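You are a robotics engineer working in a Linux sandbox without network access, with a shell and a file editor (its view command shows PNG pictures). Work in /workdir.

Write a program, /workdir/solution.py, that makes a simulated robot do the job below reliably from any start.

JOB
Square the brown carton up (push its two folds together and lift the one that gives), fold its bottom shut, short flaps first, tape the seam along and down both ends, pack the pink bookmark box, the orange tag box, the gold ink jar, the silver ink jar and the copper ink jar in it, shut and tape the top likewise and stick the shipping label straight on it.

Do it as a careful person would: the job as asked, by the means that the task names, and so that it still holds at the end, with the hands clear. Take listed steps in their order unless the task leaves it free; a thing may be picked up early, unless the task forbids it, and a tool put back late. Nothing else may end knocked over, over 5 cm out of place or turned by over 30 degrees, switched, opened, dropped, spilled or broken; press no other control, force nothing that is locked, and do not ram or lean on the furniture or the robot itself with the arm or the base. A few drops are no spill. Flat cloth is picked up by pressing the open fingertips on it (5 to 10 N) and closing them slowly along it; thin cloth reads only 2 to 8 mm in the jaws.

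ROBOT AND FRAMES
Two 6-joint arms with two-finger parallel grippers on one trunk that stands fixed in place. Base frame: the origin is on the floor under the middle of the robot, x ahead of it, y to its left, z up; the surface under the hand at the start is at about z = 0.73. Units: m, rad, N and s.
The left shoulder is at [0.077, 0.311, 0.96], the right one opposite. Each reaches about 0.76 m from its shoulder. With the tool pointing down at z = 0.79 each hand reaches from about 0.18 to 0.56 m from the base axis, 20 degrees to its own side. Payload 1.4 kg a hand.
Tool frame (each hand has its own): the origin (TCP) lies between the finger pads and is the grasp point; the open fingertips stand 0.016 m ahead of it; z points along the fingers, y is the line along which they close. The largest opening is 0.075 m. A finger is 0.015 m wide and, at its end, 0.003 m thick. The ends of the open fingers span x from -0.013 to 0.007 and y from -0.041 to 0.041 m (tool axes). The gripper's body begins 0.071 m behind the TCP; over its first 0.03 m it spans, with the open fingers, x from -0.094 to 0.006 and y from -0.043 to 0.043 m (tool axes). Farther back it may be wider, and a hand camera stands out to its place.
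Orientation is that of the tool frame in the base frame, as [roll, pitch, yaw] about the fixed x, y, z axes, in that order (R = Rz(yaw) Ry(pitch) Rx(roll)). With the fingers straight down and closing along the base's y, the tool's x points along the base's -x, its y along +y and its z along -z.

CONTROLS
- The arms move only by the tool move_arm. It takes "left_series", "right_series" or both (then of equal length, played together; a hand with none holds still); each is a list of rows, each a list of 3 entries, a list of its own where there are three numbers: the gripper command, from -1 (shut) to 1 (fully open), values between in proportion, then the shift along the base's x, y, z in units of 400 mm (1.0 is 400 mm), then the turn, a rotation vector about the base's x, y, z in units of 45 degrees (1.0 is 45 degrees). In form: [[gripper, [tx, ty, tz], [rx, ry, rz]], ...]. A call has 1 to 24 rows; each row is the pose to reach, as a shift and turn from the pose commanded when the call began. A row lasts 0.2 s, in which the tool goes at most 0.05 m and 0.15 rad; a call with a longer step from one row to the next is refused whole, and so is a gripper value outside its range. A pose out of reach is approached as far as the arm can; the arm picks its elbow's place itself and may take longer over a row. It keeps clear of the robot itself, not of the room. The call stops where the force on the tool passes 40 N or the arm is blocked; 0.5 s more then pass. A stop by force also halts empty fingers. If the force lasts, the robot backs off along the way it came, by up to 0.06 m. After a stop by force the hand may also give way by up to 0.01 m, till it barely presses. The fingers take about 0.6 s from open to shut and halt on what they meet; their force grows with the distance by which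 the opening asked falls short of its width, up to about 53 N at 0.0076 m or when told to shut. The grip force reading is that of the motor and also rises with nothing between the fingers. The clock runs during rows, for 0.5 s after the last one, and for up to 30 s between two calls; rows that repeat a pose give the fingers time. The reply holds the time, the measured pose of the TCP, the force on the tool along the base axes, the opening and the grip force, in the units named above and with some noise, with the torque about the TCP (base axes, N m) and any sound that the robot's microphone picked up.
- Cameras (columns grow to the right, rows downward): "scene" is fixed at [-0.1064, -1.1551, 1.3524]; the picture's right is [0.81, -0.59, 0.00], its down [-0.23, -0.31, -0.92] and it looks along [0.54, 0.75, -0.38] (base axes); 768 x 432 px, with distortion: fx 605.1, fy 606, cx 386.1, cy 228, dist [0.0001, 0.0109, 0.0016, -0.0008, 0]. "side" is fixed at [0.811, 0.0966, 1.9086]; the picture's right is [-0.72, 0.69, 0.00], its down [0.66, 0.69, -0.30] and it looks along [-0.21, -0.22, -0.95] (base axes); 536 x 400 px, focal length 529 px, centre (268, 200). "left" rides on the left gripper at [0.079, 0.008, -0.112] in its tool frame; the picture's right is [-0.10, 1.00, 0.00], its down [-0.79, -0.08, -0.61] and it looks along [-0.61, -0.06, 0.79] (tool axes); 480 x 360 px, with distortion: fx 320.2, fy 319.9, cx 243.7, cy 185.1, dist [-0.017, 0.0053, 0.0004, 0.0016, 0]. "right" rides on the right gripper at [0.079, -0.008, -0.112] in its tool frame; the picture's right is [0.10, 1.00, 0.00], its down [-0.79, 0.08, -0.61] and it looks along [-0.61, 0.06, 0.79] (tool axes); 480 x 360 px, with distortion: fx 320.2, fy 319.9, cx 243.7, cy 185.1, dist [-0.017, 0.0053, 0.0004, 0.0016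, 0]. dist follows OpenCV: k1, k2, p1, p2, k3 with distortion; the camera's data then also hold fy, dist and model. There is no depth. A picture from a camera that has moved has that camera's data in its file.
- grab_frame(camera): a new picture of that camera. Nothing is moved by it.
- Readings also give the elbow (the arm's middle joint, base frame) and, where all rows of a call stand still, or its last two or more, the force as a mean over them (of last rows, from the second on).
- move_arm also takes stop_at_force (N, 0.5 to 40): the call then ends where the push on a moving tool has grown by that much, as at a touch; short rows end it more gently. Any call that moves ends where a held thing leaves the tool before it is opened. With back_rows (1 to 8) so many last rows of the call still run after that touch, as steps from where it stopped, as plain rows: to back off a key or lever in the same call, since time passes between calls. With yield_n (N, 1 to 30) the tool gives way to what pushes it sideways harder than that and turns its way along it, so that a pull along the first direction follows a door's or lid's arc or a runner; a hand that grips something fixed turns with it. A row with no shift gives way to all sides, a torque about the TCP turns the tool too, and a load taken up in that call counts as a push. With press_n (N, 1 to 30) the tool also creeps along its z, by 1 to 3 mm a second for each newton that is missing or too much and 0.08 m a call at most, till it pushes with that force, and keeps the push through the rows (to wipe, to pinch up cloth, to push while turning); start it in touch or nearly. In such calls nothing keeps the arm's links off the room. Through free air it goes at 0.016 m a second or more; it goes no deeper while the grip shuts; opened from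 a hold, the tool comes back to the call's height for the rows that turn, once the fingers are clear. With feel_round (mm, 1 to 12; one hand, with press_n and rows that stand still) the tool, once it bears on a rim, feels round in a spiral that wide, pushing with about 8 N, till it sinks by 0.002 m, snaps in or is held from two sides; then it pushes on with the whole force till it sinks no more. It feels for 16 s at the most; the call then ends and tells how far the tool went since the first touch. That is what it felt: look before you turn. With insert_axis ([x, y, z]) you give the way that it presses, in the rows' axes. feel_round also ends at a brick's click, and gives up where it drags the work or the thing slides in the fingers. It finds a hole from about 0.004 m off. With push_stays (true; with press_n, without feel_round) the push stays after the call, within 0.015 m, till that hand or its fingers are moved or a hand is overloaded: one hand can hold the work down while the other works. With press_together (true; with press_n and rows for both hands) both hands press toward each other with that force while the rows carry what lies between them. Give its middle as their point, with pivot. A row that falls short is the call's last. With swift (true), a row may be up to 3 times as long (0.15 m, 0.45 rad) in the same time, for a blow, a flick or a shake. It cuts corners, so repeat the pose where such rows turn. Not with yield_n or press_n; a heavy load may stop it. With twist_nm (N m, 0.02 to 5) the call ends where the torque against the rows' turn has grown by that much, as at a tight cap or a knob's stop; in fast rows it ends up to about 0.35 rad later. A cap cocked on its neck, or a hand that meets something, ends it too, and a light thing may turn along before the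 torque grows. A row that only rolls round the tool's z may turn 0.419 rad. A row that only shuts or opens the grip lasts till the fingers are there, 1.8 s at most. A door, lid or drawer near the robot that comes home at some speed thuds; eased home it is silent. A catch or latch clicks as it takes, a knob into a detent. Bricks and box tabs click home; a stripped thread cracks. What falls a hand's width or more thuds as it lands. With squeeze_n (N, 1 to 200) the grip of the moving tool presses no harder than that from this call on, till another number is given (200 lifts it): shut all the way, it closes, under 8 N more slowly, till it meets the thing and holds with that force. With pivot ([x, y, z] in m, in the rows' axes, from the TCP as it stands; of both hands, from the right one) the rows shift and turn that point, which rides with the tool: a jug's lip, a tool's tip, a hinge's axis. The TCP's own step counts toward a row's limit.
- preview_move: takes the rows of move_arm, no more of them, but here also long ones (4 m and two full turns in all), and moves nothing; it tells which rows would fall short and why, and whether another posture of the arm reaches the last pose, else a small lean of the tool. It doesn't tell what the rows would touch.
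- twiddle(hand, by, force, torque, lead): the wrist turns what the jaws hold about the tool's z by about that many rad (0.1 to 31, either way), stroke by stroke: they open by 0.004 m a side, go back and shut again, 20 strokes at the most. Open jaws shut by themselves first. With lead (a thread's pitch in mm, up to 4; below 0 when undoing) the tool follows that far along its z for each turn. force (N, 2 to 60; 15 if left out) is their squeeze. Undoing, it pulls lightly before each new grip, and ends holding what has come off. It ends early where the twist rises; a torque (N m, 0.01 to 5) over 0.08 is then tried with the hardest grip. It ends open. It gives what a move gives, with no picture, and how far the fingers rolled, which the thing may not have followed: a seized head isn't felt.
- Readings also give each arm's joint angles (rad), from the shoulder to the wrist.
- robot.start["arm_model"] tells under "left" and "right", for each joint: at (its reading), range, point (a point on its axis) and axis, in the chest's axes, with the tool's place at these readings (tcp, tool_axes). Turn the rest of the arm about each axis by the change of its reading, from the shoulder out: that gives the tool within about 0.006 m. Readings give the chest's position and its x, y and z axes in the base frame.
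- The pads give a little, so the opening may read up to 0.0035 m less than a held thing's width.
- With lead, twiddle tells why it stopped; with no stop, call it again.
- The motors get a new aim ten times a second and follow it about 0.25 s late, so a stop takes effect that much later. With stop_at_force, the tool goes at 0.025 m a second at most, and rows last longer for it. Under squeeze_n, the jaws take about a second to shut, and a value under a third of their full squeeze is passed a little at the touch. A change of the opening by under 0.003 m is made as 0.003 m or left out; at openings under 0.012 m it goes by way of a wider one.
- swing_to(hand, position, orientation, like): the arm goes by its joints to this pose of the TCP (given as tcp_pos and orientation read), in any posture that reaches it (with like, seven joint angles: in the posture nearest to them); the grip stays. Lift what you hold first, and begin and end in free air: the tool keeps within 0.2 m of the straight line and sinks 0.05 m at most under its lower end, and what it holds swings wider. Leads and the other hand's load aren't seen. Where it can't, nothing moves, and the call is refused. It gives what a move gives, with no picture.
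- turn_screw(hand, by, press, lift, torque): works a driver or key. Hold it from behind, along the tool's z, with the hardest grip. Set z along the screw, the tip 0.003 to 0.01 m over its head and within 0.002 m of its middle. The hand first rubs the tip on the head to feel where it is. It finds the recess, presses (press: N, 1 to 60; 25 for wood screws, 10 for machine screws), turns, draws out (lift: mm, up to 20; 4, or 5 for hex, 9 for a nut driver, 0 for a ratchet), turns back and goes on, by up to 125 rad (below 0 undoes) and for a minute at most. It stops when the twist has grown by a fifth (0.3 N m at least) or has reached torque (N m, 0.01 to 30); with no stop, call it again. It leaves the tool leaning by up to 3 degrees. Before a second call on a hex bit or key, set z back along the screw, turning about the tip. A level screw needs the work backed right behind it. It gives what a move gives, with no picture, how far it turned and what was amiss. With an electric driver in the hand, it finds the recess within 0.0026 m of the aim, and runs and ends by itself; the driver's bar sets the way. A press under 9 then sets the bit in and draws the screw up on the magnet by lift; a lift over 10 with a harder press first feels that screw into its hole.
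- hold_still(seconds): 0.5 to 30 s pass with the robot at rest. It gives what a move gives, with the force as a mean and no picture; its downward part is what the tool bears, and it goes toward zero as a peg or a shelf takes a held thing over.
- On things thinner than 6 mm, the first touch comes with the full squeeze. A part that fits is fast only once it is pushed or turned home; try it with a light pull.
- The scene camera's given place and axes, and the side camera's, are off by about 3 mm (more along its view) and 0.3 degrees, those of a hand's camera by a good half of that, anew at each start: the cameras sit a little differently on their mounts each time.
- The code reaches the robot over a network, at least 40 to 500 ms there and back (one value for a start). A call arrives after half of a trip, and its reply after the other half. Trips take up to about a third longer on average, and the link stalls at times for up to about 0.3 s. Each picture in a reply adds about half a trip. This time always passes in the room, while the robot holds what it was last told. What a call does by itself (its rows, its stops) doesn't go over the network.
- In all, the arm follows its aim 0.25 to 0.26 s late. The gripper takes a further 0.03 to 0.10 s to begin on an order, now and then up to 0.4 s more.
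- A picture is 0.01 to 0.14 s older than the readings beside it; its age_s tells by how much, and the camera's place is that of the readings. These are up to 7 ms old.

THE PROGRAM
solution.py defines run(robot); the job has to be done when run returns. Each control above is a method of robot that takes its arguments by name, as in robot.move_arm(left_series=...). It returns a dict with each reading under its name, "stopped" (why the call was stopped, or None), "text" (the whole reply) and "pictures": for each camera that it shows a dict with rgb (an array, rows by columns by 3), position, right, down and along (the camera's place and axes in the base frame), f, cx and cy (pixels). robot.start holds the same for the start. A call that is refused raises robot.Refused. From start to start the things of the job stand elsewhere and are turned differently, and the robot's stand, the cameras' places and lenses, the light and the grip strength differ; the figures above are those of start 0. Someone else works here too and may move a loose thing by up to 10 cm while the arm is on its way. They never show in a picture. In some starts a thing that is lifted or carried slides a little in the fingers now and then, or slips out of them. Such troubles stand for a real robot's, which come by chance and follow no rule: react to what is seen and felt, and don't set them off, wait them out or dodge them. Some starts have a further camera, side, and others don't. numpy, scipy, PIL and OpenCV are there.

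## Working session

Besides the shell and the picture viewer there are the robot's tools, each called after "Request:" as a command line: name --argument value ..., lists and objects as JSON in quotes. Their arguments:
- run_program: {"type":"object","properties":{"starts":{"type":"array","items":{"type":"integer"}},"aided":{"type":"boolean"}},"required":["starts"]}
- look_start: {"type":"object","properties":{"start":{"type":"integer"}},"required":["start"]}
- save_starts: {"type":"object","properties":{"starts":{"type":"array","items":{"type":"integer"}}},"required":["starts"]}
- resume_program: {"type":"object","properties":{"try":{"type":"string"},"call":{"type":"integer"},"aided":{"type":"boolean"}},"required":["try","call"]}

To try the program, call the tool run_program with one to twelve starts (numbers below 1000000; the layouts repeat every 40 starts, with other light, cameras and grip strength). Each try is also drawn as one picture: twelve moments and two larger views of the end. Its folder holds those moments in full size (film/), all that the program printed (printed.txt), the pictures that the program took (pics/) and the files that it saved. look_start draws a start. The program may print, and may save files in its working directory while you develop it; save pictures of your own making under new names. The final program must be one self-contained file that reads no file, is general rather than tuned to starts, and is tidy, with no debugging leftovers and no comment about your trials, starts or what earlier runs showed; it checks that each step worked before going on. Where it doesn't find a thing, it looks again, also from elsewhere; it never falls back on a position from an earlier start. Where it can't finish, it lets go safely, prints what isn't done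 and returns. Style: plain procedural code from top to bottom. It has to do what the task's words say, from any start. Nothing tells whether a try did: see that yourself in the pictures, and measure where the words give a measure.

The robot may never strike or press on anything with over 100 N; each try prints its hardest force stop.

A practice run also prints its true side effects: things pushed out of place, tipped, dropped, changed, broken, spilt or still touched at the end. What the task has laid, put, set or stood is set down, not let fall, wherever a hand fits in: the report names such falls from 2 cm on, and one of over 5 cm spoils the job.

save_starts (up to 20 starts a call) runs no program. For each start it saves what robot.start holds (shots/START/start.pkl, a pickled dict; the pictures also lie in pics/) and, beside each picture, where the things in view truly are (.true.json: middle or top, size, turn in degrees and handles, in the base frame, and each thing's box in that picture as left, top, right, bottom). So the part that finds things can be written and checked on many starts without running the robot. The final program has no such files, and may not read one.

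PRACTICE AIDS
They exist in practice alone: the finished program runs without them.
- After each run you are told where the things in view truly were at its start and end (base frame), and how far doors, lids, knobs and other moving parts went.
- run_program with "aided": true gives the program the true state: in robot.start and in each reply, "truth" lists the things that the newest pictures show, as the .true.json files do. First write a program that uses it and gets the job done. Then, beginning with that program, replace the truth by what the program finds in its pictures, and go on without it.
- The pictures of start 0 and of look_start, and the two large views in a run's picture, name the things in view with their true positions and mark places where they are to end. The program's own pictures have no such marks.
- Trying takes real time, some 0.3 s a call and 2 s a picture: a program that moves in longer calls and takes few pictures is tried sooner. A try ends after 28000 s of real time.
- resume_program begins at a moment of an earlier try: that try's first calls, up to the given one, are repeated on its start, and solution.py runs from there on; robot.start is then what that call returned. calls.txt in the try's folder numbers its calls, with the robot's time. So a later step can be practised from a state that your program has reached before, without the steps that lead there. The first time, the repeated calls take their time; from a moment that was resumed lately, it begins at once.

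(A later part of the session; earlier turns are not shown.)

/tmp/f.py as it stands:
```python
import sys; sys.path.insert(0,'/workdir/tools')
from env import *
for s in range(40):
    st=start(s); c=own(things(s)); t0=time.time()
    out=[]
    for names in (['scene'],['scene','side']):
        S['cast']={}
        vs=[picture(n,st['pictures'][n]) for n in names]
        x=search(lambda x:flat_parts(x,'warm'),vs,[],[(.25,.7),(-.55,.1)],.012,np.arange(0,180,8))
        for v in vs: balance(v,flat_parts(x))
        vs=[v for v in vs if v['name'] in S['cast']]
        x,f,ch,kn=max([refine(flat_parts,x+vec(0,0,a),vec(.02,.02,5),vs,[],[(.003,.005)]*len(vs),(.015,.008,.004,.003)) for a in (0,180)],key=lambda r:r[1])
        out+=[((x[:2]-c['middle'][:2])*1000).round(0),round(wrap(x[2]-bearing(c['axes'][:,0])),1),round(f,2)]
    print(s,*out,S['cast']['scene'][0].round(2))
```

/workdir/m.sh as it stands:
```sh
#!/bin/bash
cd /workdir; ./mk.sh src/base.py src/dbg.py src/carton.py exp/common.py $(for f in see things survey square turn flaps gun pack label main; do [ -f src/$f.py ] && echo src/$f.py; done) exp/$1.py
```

```bash
cd /workdir && cat src/label.py; sed -n 236,305p src/things.py
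```

```text
# ---------------------------------------------------------------- the label

LABEL, BITE = vec(0.1, 0.076, 0), 0.015


def label_hold(place, axes, hold, tilt, by=(0, 0, 0)):
    """The tool's pose on the near end of a label that lies at a place."""
    return tip_at(place + axes @ (vec(BITE - LABEL[0] / 2, 0, 0) + by), axes @ rot(EY, tilt) @ hold)


def label_berth():
    middle, along = seam(S['carton'], 1)
    across = cross(EZ, along)
    return middle + 0.028 * across, np.stack([along, across, EZ], 1)


def label_in(view, place, axes):
    """The share of the label's rim that a view shows near a place, and its place and axes. It holds more blue than anything round it."""
    best = -1, None
    blue = cv2.morphologyEx(np.log(np.maximum(view['look'] @ vec(1, -1 / 9, -1 / 3), 1)), cv2.MORPH_CLOSE, np.ones((7, 7)))
    grid, rims = np.moveaxis(np.mgrid[-130:131, -130:131, 0:1][..., 0], 0, 2) * 0.001, np.zeros((2, 101, 77))
    rims[0, 0], rims[0, -1], rims[1, :, 0], rims[1, :, -1] = 1, -1, 1, -1
    for turn in np.arange(-30, 31):
        A = axes @ rot(EZ, turn)
        uv = pixels(view, place + grid @ A.T)[0]
        rises = np.tanh(np.array(np.gradient(sample(blue, uv))) / 0.03) * sample(view['free'], uv)
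        share = sum(cv2.filter2D(rise, -1, rim, borderType=cv2.BORDER_CONSTANT) for rise, rim in zip(rises, rims)) / np.abs(rims).sum()
        best = max(best, (share.max(), (place + A @ grid.reshape(-1, 3)[share.argmax()], A)), key=lambda fit: fit[0])
    return best


def label_held():
    """The label is too thin for the fingers' opening to tell, but they squeeze it harder than they do each other."""
    return width('left') < 0.002 and S['last']['left_finger_force'] > S['empty'] + 5


def label_leaving(berth, hold, twist):
    """The poses by which the fingers come off the laid label, twisting as they go."""
    return [label_hold(*berth, rot(EZ, share * twist) @ hold, 25, by) for share, by in ((0.6, (-0.05, 0, 0.01)), (1, (-0.07, 0, 0.04)))]


def take_label():
    """The left hand draws the label off its feeder, with a hold in which it can also lay it on the carton."""
    park('right')
    seek('label', [look_down(S['at']['label'], hand='left')])
    fed, berth = placed(S['at']['label'], TABLE + 0.075), label_berth()
    holds = [rot(EZ, yaw) @ frame(EX, side * EY) for yaw in range(-50, 51, 10) for side in (-1, 1)]
    ways = [(abs(hold[1, 2]), [label_hold(*fed, hold, 12, by) + (hold,) for by in ((-0.05, 0, 0), (-0.004, 0, 0), (-0.06, 0, 0.015), (-0.11, 0, 0.07))]
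             + [label_hold(*berth, hold, tilt, by) + (hold,) for tilt, by in ((12, (0, 0, 0.06)), (25, (0, 0, 0.008)), (25, (-0.03, 0, 0.01)))]) for hold in holds]
    wider = [box(middle, axes, half + vec(0, -0.012, 0.012)) for middle, axes, half in plates(S['carton'])[:4]]
    way = easiest('left', ways, obstacles('label') + S['things']['label'][:1] + wider, 0.01)[0]
    hold = S['bite'] = way[0][2]
    log('label', hold[:, 2], hold[:, 0])
    open_to('left', 0.02)
    travel('left', way[0][:2])
    grip('left', 0, rows=4, squeeze_n=200)
    S['empty'] = S['last']['left_finger_force']
    open_to('left', 0.042)
    for by in (-0.03, 0, 0), (0, 0, 0):
        go('left', label_hold(*fed, hold, 12, by), step=0.01)
        settle('left')
    grip('left', 0, rows=4)
    must(label_held(), 'the fingers missed the label')
    go('left', *[label_hold(*fed, hold, 12, by) for by in ((-0.02, 0, 0.004), (-0.06, 0, 0.015))], step=0.006)
    go('left', label_hold(*fed, hold, 12, (-0.11, 0, 0.07)), step=0.012)
    must(label_held(), 'the label slipped from the fingers')


def lay_label():
    """The left hand lays the label on the carton, and lets go of it once the right one holds it down."""
    if S['laid']:
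        return
    must(label_held(), 'the label is not in the fingers')
    S['held']['left'] = np.array([[x, 0, z, 0.02] for x in (-0.02, 0.02) for z in (0.04, 0.085)])
    view_carton(hand='right')
    berth, hold = label_berth(), S['bite']
    travel('left', label_hold(*berth, hold, 12, (0, 0, 0.08)))
    settle('left')
    hanging = berth[0] + 0.06 * EZ, berth[1] @ rot(EY, 18)
    open_to('right', 0.075)
    aim_camera('right', hanging[0], -EZ, 0.3)
    share, (_, axes) = label_in(picture('right'), *hanging)
    askew = bearing(axes[:, 0] @ hanging[1])
    log('  hanging', 'share %.2f askew %.0f' % (share, askew))
    if share > 0.55:
        hold = rot(EZ, -askew) @ hold
    mark('over')
    for tilt, by in ((12, (0.004, 0, 0.045)), (12, (0.003, 0, 0.025)), (18, (0.001, 0, 0.012)), (25, (0, 0, 0.004))):
        go('left', label_hold(*berth, hold, tilt, by), step=0.006)
    let_off('left')
    settle('left', tries=1)
    bear('right', [berth[0] + 0.02 * berth[1][:, 0]], 6, [S['want']['left']])
    S['laid'] = True
    open_to('left', 0.012)
    go('left', label_hold(*berth, hold, 25, (0, 0, 0.009)), rest=3)
    off, away = max((label_leaving(berth, hold, twist) for twist in (0, 8, -8, 16, -16, 28, -28)), key=lambda way: min(0.1, *[room('left', *at) for at in way]))
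    go('left', off, step=0.005)
    go('left', away)
    park('left')
    lift_off('right')


def find_label():
    """The place and axes of the label on the carton."""
    open_to('right', 0.075)
    for distance, toward in (0.3, -EZ), (0.36, heading(60) - 2 * EZ):
        aim_camera('right', label_berth()[0], toward, distance)
        share, found = label_in(picture('right'), *label_berth())
        log('  label', 'share %.2f' % share, error('label', vec(*found[0][:2], bearing(found[1][:, 0]))))
        if share > 0.5:
            return found
    raise Trouble('the label is not on the carton')


def press_label():
    """Presses the label on all over with the right fingertips, from its middle outward."""
    place, axes = find_label()
    spots = [place + axes @ (0.38 * LABEL * vec(a, b, 0)) for a, b in ((0, 0), (-1, 0), (-1, 1), (0, 1), (1, 1), (1, 0), (1, -1), (0, -1), (-1, -1))]
    spots = [at for at in spots if gaps(at - 0.003 * EZ, plates(S['carton'])) < 0.003]
    S['grip']['right'] = -1
    cost = np.max([pose_costs('right', *touching(at + rise * EZ, tool_axes(), -EZ), obstacles('carton'), None, 0, plates(S['carton']))
                   for at in spots for rise in (0, 0.02)], 0) + 3 * (1 + tool_axes()[:, 2, 2]) ** 2
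    R = tool_axes()[cost.argmin()]
    log('rub', 'cost %.1f' % cost.min())
    travel('right', touching(place + 0.03 * EZ, R, -EZ))
    for at in spots:
        above = touching(at + 0.018 * EZ, R, -EZ)
        go('right', above, shifted(above, -0.015 * EZ), touching(at, R, -EZ) + (-6 * EZ,), step=0.012, rest=2)
        go('right', above + (0 * EZ,), step=0.012, rest=0)
    lift_off('right')
    view_carton(hand='right')
    askew = wrap(bearing(find_label()[1][:, 0]) - bearing(S['carton']['axes'][:, 0]), 180)
    if abs(askew) > 10:
        print('Not done: the label is stuck on %.0f degrees askew.' % abs(askew))
    spread = np.r_[0.015, 0.015, 0.001, 0.3, 0.3, 5, 0.3 if c['flaps'].max() > 80 else 4, np.where(c['flaps'] > 80, 0.01, np.where(np.isin(range(8), feet), 1, 3))]
    slop = [(0.0015, 0.005) if view['name'] in HANDS else (0.0008, 0.0008) for view in views]
    x, found, _, information = refine(lambda x: carton_parts(altered(c, x)), np.zeros(15), spread, views, known('carton'), slop, (0.018, 0.012, 0.007, 0.004, 0.003), blur=1)
    return level(altered(c, x)), found * min(1, 0.005 / doubt(information, 5, 0.09))


def carton_in_sight(hand):
    """The share of the carton's corners that a free hand's camera has before it."""
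    place, axes = within(pose(hand), camera_mount(hand))
    x, y, z = ((corners(plates(S['carton'])) - place) @ axes).T
    return 0 if S['push'][hand].any() or len(S['held'][hand]) else np.mean((z > 0.06) & (np.abs(x) < 0.7 * z) & (y > -0.52 * z) & (y < 0.3 * z))


def guesses(c, effort):
    """What may have become of the carton, if it is not as it was thought to be."""
    sheared = [reopened(c, angle) for angle in range(15, 125, 18)] if c['axes'][2, 1] > 0.9 and c['flaps'].max() < 25 else []
    return [c] + S['maybe'] + sheared + [moved(c, rot(EZ, turn)) for turn in (-85, 85) if effort]


def see_carton(loose=(), free=None, more=()):
    """Looks where the carton is, and at what angles its loose flaps stand. Gives how far it is from where it was thought to be.
    Where the views leave a doubt it looks again with every camera, and then from elsewhere with a free hand."""
    before, hand = S['carton'], max(HANDS, key=carton_in_sight)
    names = ['scene'] + [hand] * int(carton_in_sight(hand) > 0.25)
    views = [picture(name) for name in names] + list(more)
    for effort in range(4 if free else 2):
        c, found = fit_flat(views) if before['opened'] < 5 else fit_carton(before, views)
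        if found < 0.72:
            fits = [(c, found + 0.03)] + [fit_carton(guess, views, True) for guess in guesses(before, effort) if guess['opened'] >= 5]
            if before['opened'] >= 5 and before['axes'][2, 1] > 0.9 and before['flaps'].max() < 25:
                fits.append(fit_flat(views))
            c, found = max(fits, key=lambda fit: fit[1] + 0.1 * (fit[0]['opened'] < 5))
        for k in loose:
            c = bent(c, [k], flap_angle(c, k, views))
        if len(loose):
            c, found = fit_carton(c, views)
        c = judge(c, found, effort, views)
        if found > 0.62 - 0.04 * effort:
            note_carton(c)
            S['maybe'] = []
            if effort > 1:
                park(free)
            return np.linalg.norm(folds(c) - folds(before), axis=1).max()
        if effort == 0:
            views += [picture(name) for name in S['fixed'] if name not in names]
        elif free and effort < 3:
            S['grip'][free] = -1
            aim_camera(free, c['middle'], unit(c['middle'] - shoulder(free)) * (2 - effort) - EZ, 0.42)
            views.append(picture(free))
    raise Trouble('the carton is not as it should be')


def face_carton(hand, rise):
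    S['grip'][hand] = -1
    aim_camera(hand, S['carton']['middle'] + rise * EZ, heading(-75) - 0.75 * EZ if hand == 'left' else heading(50) - 2 * EZ, 0.44 if hand == 'left' else 0.36)


def view_carton(loose=(), hand='left'):
    """Looks at the carton with the scene camera and that of a hand; at loose flaps, from above as well."""
    above = []
    if len(loose):
        face_carton('right', 0.06)
        above = [picture('right')]
        park('right')
    face_carton(hand, 0.05 * len(above))
    see_carton(loose, 'right', above)
    park(hand)
```

```bash
cd /workdir && ./m.sh full && python3 -c "import ast;ast.parse(open('solution.py').read())"
```

```text
(no output)
```

Request:
run_program --starts '[484,485,486,487,488,489,490,491,492,493,494,495]' --aided true

```text
start 484: the program ran to its end; ended at 3381 s after 1112 calls; force stops 0; side effects: none; picture: runs/132_start484/film.png
truly, at the start (base frame, m): brown carton middle [0.41, -0.155, 0.732], turned -90.0 degrees; pink bookmark box middle [0.335, 0.105, 0.746], turned -90.0 degrees; brown carton inside top [0.365, -0.155, 0.808], turned -90.0 degrees; orange tag box middle [0.42, 0.105, 0.75], turned -90.0 degrees; gold ink jar middle [0.498, 0.169, 0.754], turned -90.0 degrees; silver ink jar middle [0.498, 0.105, 0.754], turned -90.0 degrees; copper ink jar middle [0.498, 0.041, 0.754], turned -90.0 degrees; shipping label middle [0.627, 0.04, 0.805], turned -90.0 degrees; brown carton left bottom flap middle [0.325, -0.12, 0.738], turned to 0.0 degrees (shut 90.0, open 0.0); brown carton front bottom flap middle [0.321, -0.155, 0.732], turned to 0.0 degrees (shut 90.0, open 0.0); brown carton left wall middle [0.41, -0.12, 0.738], turned to 2.0 degrees (shut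 90.0, open 0.0); brown carton back bottom flap middle [0.321, -0.305, 0.741], turned to 0.0 degrees (shut 90.0, open 0.0); brown carton back wall middle [0.41, -0.305, 0.741], turned to 178.0 degrees (shut 90.0, open 0.0); brown carton right bottom flap middle [0.325, -0.34, 0.734], turned to -0.0 degrees (shut 90.0, open 0.0); brown carton left top flap middle [0.495, -0.12, 0.738], turned to 0.0 degrees (shut 90.0, open 0.0); brown carton front top flap middle [0.499, -0.155, 0.732], turned to 0.0 degrees (shut 90.0, open 0.0)
truly, at the end (base frame, m): brown carton middle [0.492, -0.145, 0.782], turned -43.0 degrees; orange tag box middle [0.439, -0.249, 0.753], turned 137.0 degrees; copper ink jar middle [0.461, -0.261, 0.789], turned -171.0 degrees; shipping label middle [0.627, 0.04, 0.805], turned -90.0 degrees; brown carton back top flap middle [0.409, -0.237, 0.857], turned to 51.9 degrees (shut 90.0, open 0.0); red tape gun middle [0.445, -0.588, 0.779], turned 81.0 degrees; brown carton back wall middle [0.389, -0.259, 0.782], turned to 90.8 degrees (shut 90.0, open 0.0); brown carton right top flap middle [0.494, -0.252, 0.831], turned to 87.7 degrees (shut 90.0, open 0.0); brown carton right wall middle [0.522, -0.278, 0.782], turned to 89.2 degrees (shut 90.0, open 0.0); brown carton front top flap middle [0.471, -0.167, 0.856], turned to 53.3 degrees (shut 90.0, open 0.0); brown carton left top flap middle [0.386, -0.151, 0.828], turned to 92.3 degrees (shut 90.0, open 0.0); brown carton back bottom flap middle [0.415, -0.231, 0.732], turned to 90.0 degrees (shut 90.0, open 0.0); brown carton right bottom flap middle [0.494, -0.252, 0.735], turned to 89.7 degrees (shut 90.0, open 0.0); orange t-shirt middle [0.651, 0.353, 0.766], its own corners (two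 of the hem, then the upper outer ends) [[0.655, 0.274, 0.735], [0.647, 0.346, 0.735], [0.749, 0.402, 0.735], [0.574, 0.298, 0.735]], the middle of its top edge [0.674, 0.437, 0.739], 21% lying open; order tray middle [0.415, 0.105, 0.735], turned -90.0 degrees; shirt basket middle [0.66, 0.35, 0.772], turned 0.0 degrees
truly, parts that move: brown carton left bottom flap turns from 90 (shut) to 0 (open) degrees: 0 at the start, -1.9 to 104.4 on the way, 89.7 at the end; brown carton front bottom flap turns from 90 (shut) to 0 (open) degrees: 0 at the start, -2.1 to 90.3 on the way, 90 at the end; brown carton left wall turns from 90 (shut) to 0 (open) degrees: 2 at the start, 2 to 135 on the way, 89.2 at the end; brown carton back bottom flap turns from 90 (shut) to 0 (open) degrees: 0 at the start, -2.8 to 90.3 on the way, 90 at the end; brown carton back wall turns from 90 (shut) to 0 (open) degrees: 178 at the start, 45 to 178 on the way, 90.8 at the end; brown carton right bottom flap turns from 90 (shut) to 0 (open) degrees: -0 at the start, -1.4 to 172 on the way, 89.7 at the end; brown carton left top flap turns from 90 (shut) to 0 (open) degrees: 0 at the start, -4.1 to 172 on the way, 92.3 at the end; brown carton front top flap turns from 90 (shut) to 0 (open) degrees: 0 at the start, -2.2 to 90.4 on the way, 53.3 at the end
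While packing the pink bookmark box: the right arm was stopped on its way.
While packing the gold ink jar: the gold ink jar slipped from the fingers.
While packing the silver ink jar: the silver ink jar was moved.
While packing the silver ink jar: the right arm was stopped on its way.
While packing the silver ink jar: the silver ink jar was moved.
While shutting and taping the top: the right arm was stopped on its way.
While shutting and taping the top: the tape gun is not to be found.
While shutting and taping the top: the tape gun is not to be found.
While shutting and taping the top: the tape gun is not to be found.
While shutting and taping the top: the tape gun is not to be found.
While shutting and taping the top: the tape gun is not to be found.
Not done: shutting and taping the top; taking the label; laying the label on; pressing the label on; putting the tape gun back.

start 485: the program ran to its end; ended at 1690 s after 923 calls; force stops 0; side effects: none; picture: runs/132_start485/film.png
truly, at the start (base frame, m): brown carton middle [0.422, -0.149, 0.732], turned -81.0 degrees; pink bookmark box middle [0.39, 0.114, 0.746], turned -92.0 degrees; brown carton inside top [0.378, -0.156, 0.808], turned -81.0 degrees; orange tag box middle [0.475, 0.111, 0.75], turned -92.0 degrees; gold ink jar middle [0.555, 0.172, 0.754], turned -92.0 degrees; silver ink jar middle [0.553, 0.108, 0.754], turned -92.0 degrees; copper ink jar middle [0.55, 0.044, 0.754], turned -92.0 degrees; shipping label middle [0.677, 0.04, 0.805], turned -90.0 degrees; brown carton left bottom flap middle [0.332, -0.128, 0.738], turned to 0.0 degrees (shut 90.0, open 0.0); brown carton front bottom flap middle [0.334, -0.163, 0.732], turned to 0.0 degrees (shut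 90.0, open 0.0); brown carton left wall middle [0.416, -0.114, 0.738], turned to 2.0 degrees (shut 90.0, open 0.0); order tray middle [0.47, 0.111, 0.735], turned -92.0 degrees; brown carton back bottom flap middle [0.359, -0.311, 0.741], turned to 0.0 degrees (shut 90.0, open 0.0); brown carton left top flap middle [0.5, -0.101, 0.738], turned to 0.0 degrees (shut 90.0, open 0.0); brown carton front top flap middle [0.51, -0.135, 0.732], turned to 0.0 degrees (shut 90.0, open 0.0); brown carton back wall middle [0.446, -0.297, 0.741], turned to 178.0 degrees (shut 90.0, open 0.0)
truly, at the end (base frame, m): brown carton middle [0.496, -0.152, 0.782], turned -47.0 degrees; shipping label middle [0.464, -0.18, 0.835], turned -136.0 degrees; brown carton back top flap middle [0.413, -0.232, 0.833], turned to 90.1 degrees (shut 90.0, open 0.0); brown carton right top flap middle [0.491, -0.259, 0.829], turned to 89.9 degrees (shut 90.0, open 0.0); brown carton back wall middle [0.385, -0.258, 0.782], turned to 90.5 degrees (shut 90.0, open 0.0); brown carton right wall middle [0.517, -0.286, 0.782], turned to 89.5 degrees (shut 90.0, open 0.0); brown carton front top flap middle [0.469, -0.178, 0.833], turned to 90.2 degrees (shut 90.0, open 0.0); red tape gun middle [0.525, -0.532, 0.759], turned 0.0 degrees; brown carton left top flap middle [0.39, -0.151, 0.828], turned to 91.2 degrees (shut 90.0, open 0.0); brown carton back bottom flap middle [0.413, -0.232, 0.732], turned to 90.0 degrees (shut 90.0, open 0.0); brown carton left wall middle [0.364, -0.123, 0.782], turned to 89.5 degrees (shut 90.0, open 0.0); order tray middle [0.47, 0.111, 0.735], turned -92.0 degrees; orange t-shirt middle [0.701, 0.353, 0.766], its own corners (two of the hem, then the upper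 outer ends) [[0.705, 0.274, 0.735], [0.697, 0.346, 0.735], [0.799, 0.403, 0.735], [0.624, 0.299, 0.735]], the middle of its top edge [0.723, 0.437, 0.739], 21% lying open; shirt basket middle [0.71, 0.35, 0.772], turned 0.0 degrees
truly, parts that move: brown carton left bottom flap turns from 90 (shut) to 0 (open) degrees: 0 at the start, -0.7 to 97.3 on the way, 89.7 at the end; brown carton front bottom flap turns from 90 (shut) to 0 (open) degrees: 0 at the start, -0.1 to 90.3 on the way, 90 at the end; brown carton left wall turns from 90 (shut) to 0 (open) degrees: 2 at the start, 2 to 135 on the way, 89.5 at the end; brown carton back bottom flap turns from 90 (shut) to 0 (open) degrees: 0 at the start, -3.9 to 90.3 on the way, 90 at the end; brown carton left top flap turns from 90 (shut) to 0 (open) degrees: 0 at the start, -5 to 172 on the way, 91.2 at the end; brown carton front top flap turns from 90 (shut) to 0 (open) degrees: 0 at the start, 0 to 90.3 on the way, 90.2 at the end; brown carton back wall turns from 90 (shut) to 0 (open) degrees: 178 at the start, 45 to 178 on the way, 90.5 at the end; brown carton right bottom flap turns from 90 (shut) to 0 (open) degrees: -0 at the start, -2 to 172 on the way, 89.7 at the end
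While packing the orange tag box: the orange tag box was moved.
The carton is packed, taped and labelled.

start 486: the program ran to its end; ended at 1744 s after 891 calls; force stops 0; side effects: none; picture: runs/132_start486/film.png
truly, at the start (base frame, m): pink bookmark box middle [0.33, 0.063, 0.746], turned -89.0 degrees; brown carton inside top [0.351, -0.214, 0.808], turned -59.0 degrees; orange tag box middle [0.414, 0.065, 0.75], turned -89.0 degrees; gold ink jar middle [0.491, 0.131, 0.754], turned -89.0 degrees; silver ink jar middle [0.492, 0.067, 0.754], turned -89.0 degrees; copper ink jar middle [0.494, 0.003, 0.754], turned -89.0 degrees; shipping label middle [0.602, -0.019, 0.805], turned -83.0 degrees; brown carton left bottom flap middle [0.298, -0.205, 0.738], turned to 0.0 degrees (shut 90.0, open 0.0); brown carton front bottom flap middle [0.313, -0.237, 0.732], turned to 0.0 degrees (shut 90.0, open 0.0); brown carton left wall middle [0.371, -0.161, 0.738], turned to 2.0 degrees (shut 90.0, open 0.0); brown carton back bottom flap middle [0.39, -0.366, 0.741], turned to 0.0 degrees (shut 90.0, open 0.0); brown carton back wall middle [0.466, -0.32, 0.741], turned to 178.0 degrees (shut 90.0, open 0.0); brown carton left top flap middle [0.444, -0.118, 0.738], turned to 0.0 degrees (shut 90.0, open 0.0); brown carton front top flap middle [0.465, -0.146, 0.732], turned to 0.0 degrees (shut 90.0, open 0.0); brown carton right bottom flap middle [0.411, -0.394, 0.734], turned to -0.0 degrees (shut 90.0, open 0.0); brown carton right wall middle [0.484, -0.35, 0.734], turned to 2.0 degrees (shut 90.0, open 0.0)
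truly, at the end (base frame, m): brown carton middle [0.495, -0.143, 0.782], turned -48.0 degrees; pink bookmark box middle [0.476, -0.188, 0.749], turned 134.0 degrees; brown carton inside top [0.437, -0.194, 0.738], turned -48.0 degrees; orange tag box middle [0.442, -0.249, 0.753], turned -48.0 degrees; gold ink jar middle [0.508, -0.235, 0.781], turned 157.0 degrees; silver ink jar middle [0.474, -0.198, 0.781], turned 61.0 degrees; copper ink jar middle [0.454, -0.26, 0.789], turned -144.0 degrees; shipping label middle [0.468, -0.175, 0.835], turned -136.0 degrees; brown carton back top flap middle [0.41, -0.221, 0.833], turned to 89.9 degrees (shut 90.0, open 0.0); brown carton right top flap middle [0.487, -0.25, 0.829], turned to 89.9 degrees (shut 90.0, open 0.0); brown carton back wall middle [0.381, -0.246, 0.782], turned to 90.8 degrees (shut 90.0, open 0.0); brown carton right wall middle [0.512, -0.278, 0.782], turned to 89.2 degrees (shut 90.0, open 0.0); red tape gun middle [0.479, -0.607, 0.759], turned -2.0 degrees; brown carton front top flap middle [0.466, -0.168, 0.833], turned to 90.2 degrees (shut 90.0, open 0.0); brown carton left top flap middle [0.389, -0.139, 0.828], turned to 92.2 degrees (shut 90.0, open 0.0); brown carton back bottom flap middle [0.41, -0.221, 0.732], turned to 90.0 degrees (shut 90.0, open 0.0)
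truly, parts that move: brown carton left bottom flap turns from 90 (shut) to 0 (open) degrees: 0 at the start, -1.7 to 97.7 on the way, 89.7 at the end; brown carton front bottom flap turns from 90 (shut) to 0 (open) degrees: 0 at the start, -0.2 to 90.3 on the way, 90 at the end; brown carton left wall turns from 90 (shut) to 0 (open) degrees: 2 at the start, 2 to 135 on the way, 89.2 at the end; brown carton back bottom flap turns from 90 (shut) to 0 (open) degrees: 0 at the start, -3.9 to 90.3 on the way, 90 at the end; brown carton back wall turns from 90 (shut) to 0 (open) degrees: 178 at the start, 45 to 178 on the way, 90.8 at the end; brown carton left top flap turns from 90 (shut) to 0 (open) degrees: 0 at the start, -4.9 to 172 on the way, 92.2 at the end; brown carton front top flap turns from 90 (shut) to 0 (open) degrees: 0 at the start, 0 to 90.3 on the way, 90.2 at the end; brown carton right bottom flap turns from 90 (shut) to 0 (open) degrees: -0 at the start, -5.2 to 172 on the way, 89.7 at the end
While packing the silver ink jar: the silver ink jar was moved.
The carton is packed, taped and labelled.

start 487: the program ran to its end; ended at 1929 s after 882 calls; force stops 0; side effects: none; picture: runs/132_start487/film.png
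truly, at the start (base frame, m): brown carton middle [0.464, -0.151, 0.732], turned -102.0 degrees; pink bookmark box middle [0.335, 0.105, 0.746], turned -90.0 degrees; brown carton inside top [0.42, -0.142, 0.808], turned -102.0 degrees; orange tag box middle [0.42, 0.105, 0.75], turned -90.0 degrees; gold ink jar middle [0.498, 0.169, 0.754], turned -90.0 degrees; silver ink jar middle [0.498, 0.105, 0.754], turned -90.0 degrees; copper ink jar middle [0.498, 0.041, 0.754], turned -90.0 degrees; shipping label middle [0.627, 0.04, 0.805], turned -90.0 degrees; brown carton left bottom flap middle [0.388, -0.099, 0.738], turned to 0.0 degrees (shut 90.0, open 0.0); brown carton front bottom flap middle [0.377, -0.133, 0.732], turned to 0.0 degrees (shut 90.0, open 0.0); brown carton left wall middle [0.471, -0.116, 0.738], turned to 2.0 degrees (shut 90.0, open 0.0); brown carton back bottom flap middle [0.347, -0.28, 0.741], turned to 0.0 degrees (shut 90.0, open 0.0); brown carton right bottom flap middle [0.344, -0.315, 0.734], turned to -0.0 degrees (shut 90.0, open 0.0); brown carton back wall middle [0.434, -0.298, 0.741], turned to 178.0 degrees (shut 90.0, open 0.0); brown carton left top flap middle [0.554, -0.133, 0.738], turned to 0.0 degrees (shut 90.0, open 0.0); order tray middle [0.415, 0.105, 0.735], turned -90.0 degrees
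truly, at the end (base frame, m): brown carton middle [0.495, -0.153, 0.782], turned -51.0 degrees; shipping label middle [0.461, -0.186, 0.835], turned -141.0 degrees; brown carton back top flap middle [0.408, -0.229, 0.833], turned to 90.0 degrees (shut 90.0, open 0.0); brown carton right top flap middle [0.483, -0.261, 0.829], turned to 89.9 degrees (shut 90.0, open 0.0); brown carton back wall middle [0.378, -0.253, 0.782], turned to 91.4 degrees (shut 90.0, open 0.0); red tape gun middle [0.479, -0.551, 0.759], turned 9.0 degrees; brown carton right wall middle [0.507, -0.29, 0.782], turned to 88.6 degrees (shut 90.0, open 0.0); brown carton front top flap middle [0.466, -0.177, 0.833], turned to 90.2 degrees (shut 90.0, open 0.0); brown carton left top flap middle [0.391, -0.145, 0.827], turned to 93.7 degrees (shut 90.0, open 0.0); brown carton back bottom flap middle [0.408, -0.229, 0.732], turned to 90.0 degrees (shut 90.0, open 0.0); orange t-shirt middle [0.651, 0.353, 0.766], its own corners (two of the hem, then the upper outer ends) [[0.655, 0.274, 0.735], [0.647, 0.346, 0.735], [0.749, 0.402, 0.735], [0.574, 0.298, 0.735]], the middle of its top edge [0.674, 0.437, 0.739], 21% lying open; shirt basket middle [0.66, 0.35, 0.772], turned 0.0 degrees; order tray middle [0.415, 0.105, 0.735], turned -90.0 degrees; brown carton left wall middle [0.366, -0.116, 0.782], turned to 88.6 degrees (shut 90.0, open 0.0)
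truly, parts that move: brown carton left bottom flap turns from 90 (shut) to 0 (open) degrees: 0 at the start, 0 to 97.5 on the way, 89.7 at the end; brown carton front bottom flap turns from 90 (shut) to 0 (open) degrees: 0 at the start, 0 to 90.3 on the way, 90 at the end; brown carton left wall turns from 90 (shut) to 0 (open) degrees: 2 at the start, 2 to 135 on the way, 88.6 at the end; brown carton back bottom flap turns from 90 (shut) to 0 (open) degrees: 0 at the start, -8.2 to 90.3 on the way, 90 at the end; brown carton right bottom flap turns from 90 (shut) to 0 (open) degrees: -0 at the start, -1.8 to 172 on the way, 89.8 at the end; brown carton back wall turns from 90 (shut) to 0 (open) degrees: 178 at the start, 45 to 178 on the way, 91.4 at the end; brown carton left top flap turns from 90 (shut) to 0 (open) degrees: 0 at the start, -4 to 172 on the way, 93.7 at the end; brown carton right wall turns from 90 (shut) to 0 (open) degrees: 2 at the start, 2 to 135 on the way, 88.6 at the end
The carton is packed, taped and labelled.

start 488: the program ran to its end; ended at 1930 s after 943 calls; force stops 0; side effects: none; picture: runs/132_start488/film.png
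truly, at the start (base frame, m): brown carton middle [0.433, -0.097, 0.732], turned -64.0 degrees; pink bookmark box middle [0.385, 0.155, 0.746], turned -90.0 degrees; brown carton inside top [0.393, -0.116, 0.808], turned -64.0 degrees; orange tag box middle [0.47, 0.155, 0.75], turned -90.0 degrees; gold ink jar middle [0.548, 0.219, 0.754], turned -90.0 degrees; silver ink jar middle [0.548, 0.155, 0.754], turned -90.0 degrees; copper ink jar middle [0.548, 0.091, 0.754], turned -90.0 degrees; shipping label middle [0.677, 0.09, 0.805], turned -90.0 degrees; brown carton front bottom flap middle [0.353, -0.136, 0.732], turned to 0.0 degrees (shut 90.0, open 0.0); brown carton left bottom flap middle [0.341, -0.102, 0.738], turned to 0.0 degrees (shut 90.0, open 0.0); brown carton left wall middle [0.417, -0.065, 0.738], turned to 2.0 degrees (shut 90.0, open 0.0); brown carton back bottom flap middle [0.419, -0.27, 0.741], turned to 0.0 degrees (shut 90.0, open 0.0); order tray middle [0.465, 0.155, 0.735], turned -90.0 degrees; brown carton back wall middle [0.499, -0.231, 0.741], turned to 178.0 degrees (shut 90.0, open 0.0); brown carton right bottom flap middle [0.438, -0.3, 0.734], turned to -0.0 degrees (shut 90.0, open 0.0); brown carton right wall middle [0.514, -0.263, 0.734], turned to 2.0 degrees (shut 90.0, open 0.0)
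truly, at the end (base frame, m): brown carton middle [0.508, -0.143, 0.782], turned -50.0 degrees; pink bookmark box middle [0.491, -0.185, 0.749], turned -49.0 degrees; brown carton inside top [0.449, -0.192, 0.738], turned -50.0 degrees; orange tag box middle [0.454, -0.243, 0.753], turned -50.0 degrees; gold ink jar middle [0.521, -0.231, 0.781], turned 95.0 degrees; silver ink jar middle [0.488, -0.196, 0.781], turned 99.0 degrees; copper ink jar middle [0.47, -0.259, 0.789], turned 168.0 degrees; shipping label middle [0.466, -0.175, 0.835], turned -140.0 degrees; brown carton back top flap middle [0.422, -0.22, 0.833], turned to 90.0 degrees (shut 90.0, open 0.0); brown carton right top flap middle [0.497, -0.25, 0.829], turned to 89.8 degrees (shut 90.0, open 0.0); brown carton back wall middle [0.393, -0.244, 0.782], turned to 91.3 degrees (shut 90.0, open 0.0); brown carton right wall middle [0.522, -0.279, 0.782], turned to 88.7 degrees (shut 90.0, open 0.0); red tape gun middle [0.522, -0.528, 0.759], turned 15.0 degrees; brown carton front top flap middle [0.479, -0.167, 0.833], turned to 90.2 degrees (shut 90.0, open 0.0); brown carton left top flap middle [0.403, -0.137, 0.827], turned to 93.0 degrees (shut 90.0, open 0.0); brown carton back bottom flap middle [0.422, -0.22, 0.732], turned to 90.0 degrees (shut 90.0, open 0.0)
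truly, parts that move: brown carton front bottom flap turns from 90 (shut) to 0 (open) degrees: 0 at the start, -1.9 to 90.3 on the way, 90 at the end; brown carton left bottom flap turns from 90 (shut) to 0 (open) degrees: 0 at the start, -0.1 to 93.7 on the way, 89.7 at the end; brown carton left wall turns from 90 (shut) to 0 (open) degrees: 2 at the start, 2 to 135 on the way, 88.7 at the end; brown carton back bottom flap turns from 90 (shut) to 0 (open) degrees: 0 at the start, -4.6 to 90.3 on the way, 90 at the end; brown carton back wall turns from 90 (shut) to 0 (open) degrees: 178 at the start, 45 to 178 on the way, 91.3 at the end; brown carton right bottom flap turns from 90 (shut) to 0 (open) degrees: -0 at the start, -1.4 to 172 on the way, 89.7 at the end; brown carton right wall turns from 90 (shut) to 0 (open) degrees: 2 at the start, 2 to 135 on the way, 88.7 at the end; brown carton left top flap turns from 90 (shut) to 0 (open) degrees: 0 at the start, -1.8 to 172 on the way, 93 at the end
While shutting and taping the bottom: the right arm was stopped on its way.
While packing the orange tag box: the orange tag box was moved.
While packing the orange tag box: the orange tag box is out of reach.
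The carton is packed, taped and labelled.

start 489: the program ran to its end; ended at 1715 s after 899 calls; force stops 0; side effects: none; picture: runs/132_start489/film.png
truly, at the start (base frame, m): brown carton middle [0.491, -0.144, 0.732], turned -88.0 degrees; pink bookmark box middle [0.393, 0.133, 0.746], turned -88.0 degrees; brown carton inside top [0.446, -0.146, 0.808], turned -88.0 degrees; orange tag box middle [0.478, 0.136, 0.75], turned -88.0 degrees; gold ink jar middle [0.554, 0.203, 0.754], turned -88.0 degrees; silver ink jar middle [0.556, 0.139, 0.754], turned -88.0 degrees; copper ink jar middle [0.558, 0.075, 0.754], turned -88.0 degrees; shipping label middle [0.649, 0.086, 0.805], turned -90.0 degrees; order tray middle [0.473, 0.136, 0.735], turned -88.0 degrees; brown carton left bottom flap middle [0.404, -0.113, 0.738], turned to 0.0 degrees (shut 90.0, open 0.0); brown carton front bottom flap middle [0.402, -0.148, 0.732], turned to 0.0 degrees (shut 90.0, open 0.0); brown carton back bottom flap middle [0.408, -0.298, 0.741], turned to 0.0 degrees (shut 90.0, open 0.0); brown carton left wall middle [0.489, -0.109, 0.738], turned to 2.0 degrees (shut 90.0, open 0.0); brown carton right bottom flap middle [0.413, -0.333, 0.734], turned to -0.0 degrees (shut 90.0, open 0.0); brown carton back wall middle [0.497, -0.294, 0.741], turned to 178.0 degrees (shut 90.0, open 0.0); brown carton left top flap middle [0.574, -0.106, 0.738], turned to 0.0 degrees (shut 90.0, open 0.0)
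truly, at the end (base frame, m): brown carton middle [0.503, -0.149, 0.782], turned -52.0 degrees; pink bookmark box middle [0.485, -0.191, 0.749], turned -51.0 degrees; brown carton inside top [0.443, -0.196, 0.738], turned -52.0 degrees; orange tag box middle [0.442, -0.245, 0.753], turned 129.0 degrees; silver ink jar middle [0.482, -0.199, 0.781], turned 87.0 degrees; shipping label middle [0.471, -0.181, 0.835], turned -142.0 degrees; brown carton back top flap middle [0.417, -0.225, 0.833], turned to 90.0 degrees (shut 90.0, open 0.0); brown carton right top flap middle [0.49, -0.257, 0.829], turned to 89.9 degrees (shut 90.0, open 0.0); brown carton back wall middle [0.387, -0.249, 0.782], turned to 92.5 degrees (shut 90.0, open 0.0); brown carton right wall middle [0.515, -0.286, 0.782], turned to 87.5 degrees (shut 90.0, open 0.0); red tape gun middle [0.515, -0.532, 0.759], turned 15.0 degrees; brown carton front top flap middle [0.473, -0.172, 0.833], turned to 90.2 degrees (shut 90.0, open 0.0); brown carton left top flap middle [0.4, -0.14, 0.828], turned to 91.8 degrees (shut 90.0, open 0.0); brown carton back bottom flap middle [0.417, -0.225, 0.732], turned to 90.0 degrees (shut 90.0, open 0.0); order tray middle [0.473, 0.136, 0.735], turned -88.0 degrees; brown carton left wall middle [0.375, -0.111, 0.782], turned to 87.5 degrees (shut 90.0, open 0.0)
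truly, parts that move: brown carton left bottom flap turns from 90 (shut) to 0 (open) degrees: 0 at the start, -0.1 to 100.6 on the way, 89.7 at the end; brown carton front bottom flap turns from 90 (shut) to 0 (open) degrees: 0 at the start, 0 to 90.3 on the way, 90 at the end; brown carton back bottom flap turns from 90 (shut) to 0 (open) degrees: 0 at the start, -5.9 to 90.3 on the way, 90 at the end; brown carton left wall turns from 90 (shut) to 0 (open) degrees: 2 at the start, 2 to 135 on the way, 87.5 at the end; brown carton right bottom flap turns from 90 (shut) to 0 (open) degrees: -0 at the start, -4.9 to 172 on the way, 89.7 at the end; brown carton back wall turns from 90 (shut) to 0 (open) degrees: 178 at the start, 45 to 178 on the way, 92.5 at the end; brown carton left top flap turns from 90 (shut) to 0 (open) degrees: 0 at the start, -5.1 to 172 on the way, 91.8 at the end; brown carton right wall turns from 90 (shut) to 0 (open) degrees: 2 at the start, 2 to 135 on the way, 87.5 at the end
The carton is packed, taped and labelled.

start 490: the program ran to its end; ended at 2351 s after 1040 calls; force stops 0; side effects: none; picture: runs/132_start490/film.png
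truly, at the start (base frame, m): brown carton middle [0.409, -0.17, 0.732], turned -84.0 degrees; pink bookmark box middle [0.343, 0.115, 0.746], turned -91.0 degrees; brown carton inside top [0.365, -0.174, 0.808], turned -84.0 degrees; orange tag box middle [0.428, 0.114, 0.75], turned -91.0 degrees; gold ink jar middle [0.507, 0.177, 0.754], turned -91.0 degrees; silver ink jar middle [0.506, 0.113, 0.754], turned -91.0 degrees; copper ink jar middle [0.505, 0.049, 0.754], turned -91.0 degrees; shipping label middle [0.64, 0.04, 0.805], turned -92.0 degrees; brown carton left bottom flap middle [0.321, -0.143, 0.738], turned to 0.0 degrees (shut 90.0, open 0.0); brown carton front bottom flap middle [0.321, -0.178, 0.732], turned to 0.0 degrees (shut 90.0, open 0.0); brown carton left wall middle [0.406, -0.135, 0.738], turned to 2.0 degrees (shut 90.0, open 0.0); brown carton back bottom flap middle [0.336, -0.328, 0.741], turned to 0.0 degrees (shut 90.0, open 0.0); brown carton left top flap middle [0.49, -0.126, 0.738], turned to 0.0 degrees (shut 90.0, open 0.0); brown carton front top flap middle [0.498, -0.161, 0.732], turned to 0.0 degrees (shut 90.0, open 0.0); brown carton back wall middle [0.424, -0.319, 0.741], turned to 178.0 degrees (shut 90.0, open 0.0); brown carton right bottom flap middle [0.343, -0.362, 0.734], turned to -0.0 degrees (shut 90.0, open 0.0)
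truly, at the end (base frame, m): brown carton middle [0.493, -0.152, 0.782], turned -51.0 degrees; pink bookmark box middle [0.469, -0.195, 0.749], turned -52.0 degrees; brown carton inside top [0.433, -0.199, 0.738], turned -51.0 degrees; orange tag box middle [0.435, -0.251, 0.753], turned -50.0 degrees; gold ink jar middle [0.502, -0.243, 0.781], turned 109.0 degrees; silver ink jar middle [0.465, -0.196, 0.781], turned -51.0 degrees; copper ink jar middle [0.45, -0.267, 0.789], turned -180.0 degrees; shipping label middle [0.457, -0.187, 0.835], turned -141.0 degrees; brown carton back top flap middle [0.405, -0.227, 0.833], turned to 89.9 degrees (shut 90.0, open 0.0); brown carton right top flap middle [0.48, -0.259, 0.829], turned to 89.9 degrees (shut 90.0, open 0.0); brown carton back wall middle [0.375, -0.25, 0.782], turned to 91.5 degrees (shut 90.0, open 0.0); brown carton right wall middle [0.504, -0.288, 0.782], turned to 88.5 degrees (shut 90.0, open 0.0); red tape gun middle [0.461, -0.572, 0.759], turned 0.0 degrees; brown carton front top flap middle [0.463, -0.175, 0.833], turned to 90.2 degrees (shut 90.0, open 0.0); brown carton left top flap middle [0.389, -0.143, 0.827], turned to 93.6 degrees (shut 90.0, open 0.0); brown carton right bottom flap middle [0.48, -0.259, 0.735], turned to 89.7 degrees (shut 90.0, open 0.0)
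truly, parts that move: brown carton left bottom flap turns from 90 (shut) to 0 (open) degrees: 0 at the start, -1.3 to 98.5 on the way, 89.7 at the end; brown carton front bottom flap turns from 90 (shut) to 0 (open) degrees: 0 at the start, -0.1 to 90.3 on the way, 90 at the end; brown carton left wall turns from 90 (shut) to 0 (open) degrees: 2 at the start, 2 to 135 on the way, 88.5 at the end; brown carton back bottom flap turns from 90 (shut) to 0 (open) degrees: 0 at the start, -2.4 to 90.3 on the way, 90 at the end; brown carton left top flap turns from 90 (shut) to 0 (open) degrees: 0 at the start, -5 to 172 on the way, 93.6 at the end; brown carton front top flap turns from 90 (shut) to 0 (open) degrees: 0 at the start, 0 to 90.3 on the way, 90.2 at the end; brown carton back wall turns from 90 (shut) to 0 (open) degrees: 178 at the start, 45 to 178 on the way, 91.5 at the end; brown carton right bottom flap turns from 90 (shut) to 0 (open) degrees: -0 at the start, -4.6 to 172 on the way, 89.7 at the end
While packing the silver ink jar: the left arm was stopped on its way.
While packing the silver ink jar: the silver ink jar is not to be found.
While shutting and taping the top: the tape does not take hold.
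The carton is packed, taped and labelled.

start 491: the program ran to its end; ended at 1652 s after 875 calls; force stops 0; side effects: none; picture: runs/132_start491/film.png
truly, at the start (base frame, m): brown carton middle [0.324, -0.244, 0.732], turned -78.0 degrees; pink bookmark box middle [0.289, 0.049, 0.746], turned -93.0 degrees; brown carton inside top [0.28, -0.253, 0.808], turned -78.0 degrees; orange tag box middle [0.374, 0.044, 0.75], turned -93.0 degrees; gold ink jar middle [0.455, 0.103, 0.754], turned -93.0 degrees; silver ink jar middle [0.452, 0.039, 0.754], turned -93.0 degrees; copper ink jar middle [0.448, -0.025, 0.754], turned -93.0 degrees; shipping label middle [0.566, -0.001, 0.805], turned -104.0 degrees; brown carton left wall middle [0.317, -0.21, 0.738], turned to 2.0 degrees (shut 90.0, open 0.0); brown carton left bottom flap middle [0.234, -0.227, 0.738], turned to 0.0 degrees (shut 90.0, open 0.0); brown carton front bottom flap middle [0.237, -0.263, 0.732], turned to 0.0 degrees (shut 90.0, open 0.0); brown carton left top flap middle [0.4, -0.192, 0.738], turned to 0.0 degrees (shut 90.0, open 0.0); brown carton front top flap middle [0.411, -0.226, 0.732], turned to 0.0 degrees (shut 90.0, open 0.0); brown carton back wall middle [0.355, -0.391, 0.741], turned to 178.0 degrees (shut 90.0, open 0.0); brown carton back bottom flap middle [0.268, -0.409, 0.741], turned to 0.0 degrees (shut 90.0, open 0.0); brown carton back top flap middle [0.442, -0.373, 0.741], turned to 0.0 degrees (shut 90.0, open 0.0)
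truly, at the end (base frame, m): brown carton middle [0.501, -0.167, 0.782], turned -52.0 degrees; shipping label middle [0.468, -0.201, 0.835], turned -142.0 degrees; brown carton back top flap middle [0.412, -0.241, 0.833], turned to 89.8 degrees (shut 90.0, open 0.0); brown carton right top flap middle [0.486, -0.275, 0.829], turned to 89.9 degrees (shut 90.0, open 0.0); brown carton back wall middle [0.382, -0.264, 0.782], turned to 91.8 degrees (shut 90.0, open 0.0); brown carton right wall middle [0.51, -0.305, 0.782], turned to 88.2 degrees (shut 90.0, open 0.0); brown carton front top flap middle [0.471, -0.191, 0.833], turned to 90.2 degrees (shut 90.0, open 0.0); red tape gun middle [0.432, -0.63, 0.759], turned 9.0 degrees; orange t-shirt middle [0.601, 0.303, 0.766], its own corners (two of the hem, then the upper outer ends) [[0.605, 0.224, 0.735], [0.597, 0.296, 0.735], [0.699, 0.352, 0.735], [0.524, 0.248, 0.735]], the middle of its top edge [0.624, 0.387, 0.739], 21% lying open; brown carton left top flap middle [0.398, -0.157, 0.828], turned to 92.3 degrees (shut 90.0, open 0.0); brown carton back bottom flap middle [0.412, -0.241, 0.732], turned to 90.0 degrees (shut 90.0, open 0.0); shirt basket middle [0.61, 0.3, 0.772], turned 0.0 degrees; brown carton left wall middle [0.373, -0.127, 0.782], turned to 88.2 degrees (shut 90.0, open 0.0); order tray middle [0.369, 0.044, 0.735], turned -93.0 degrees
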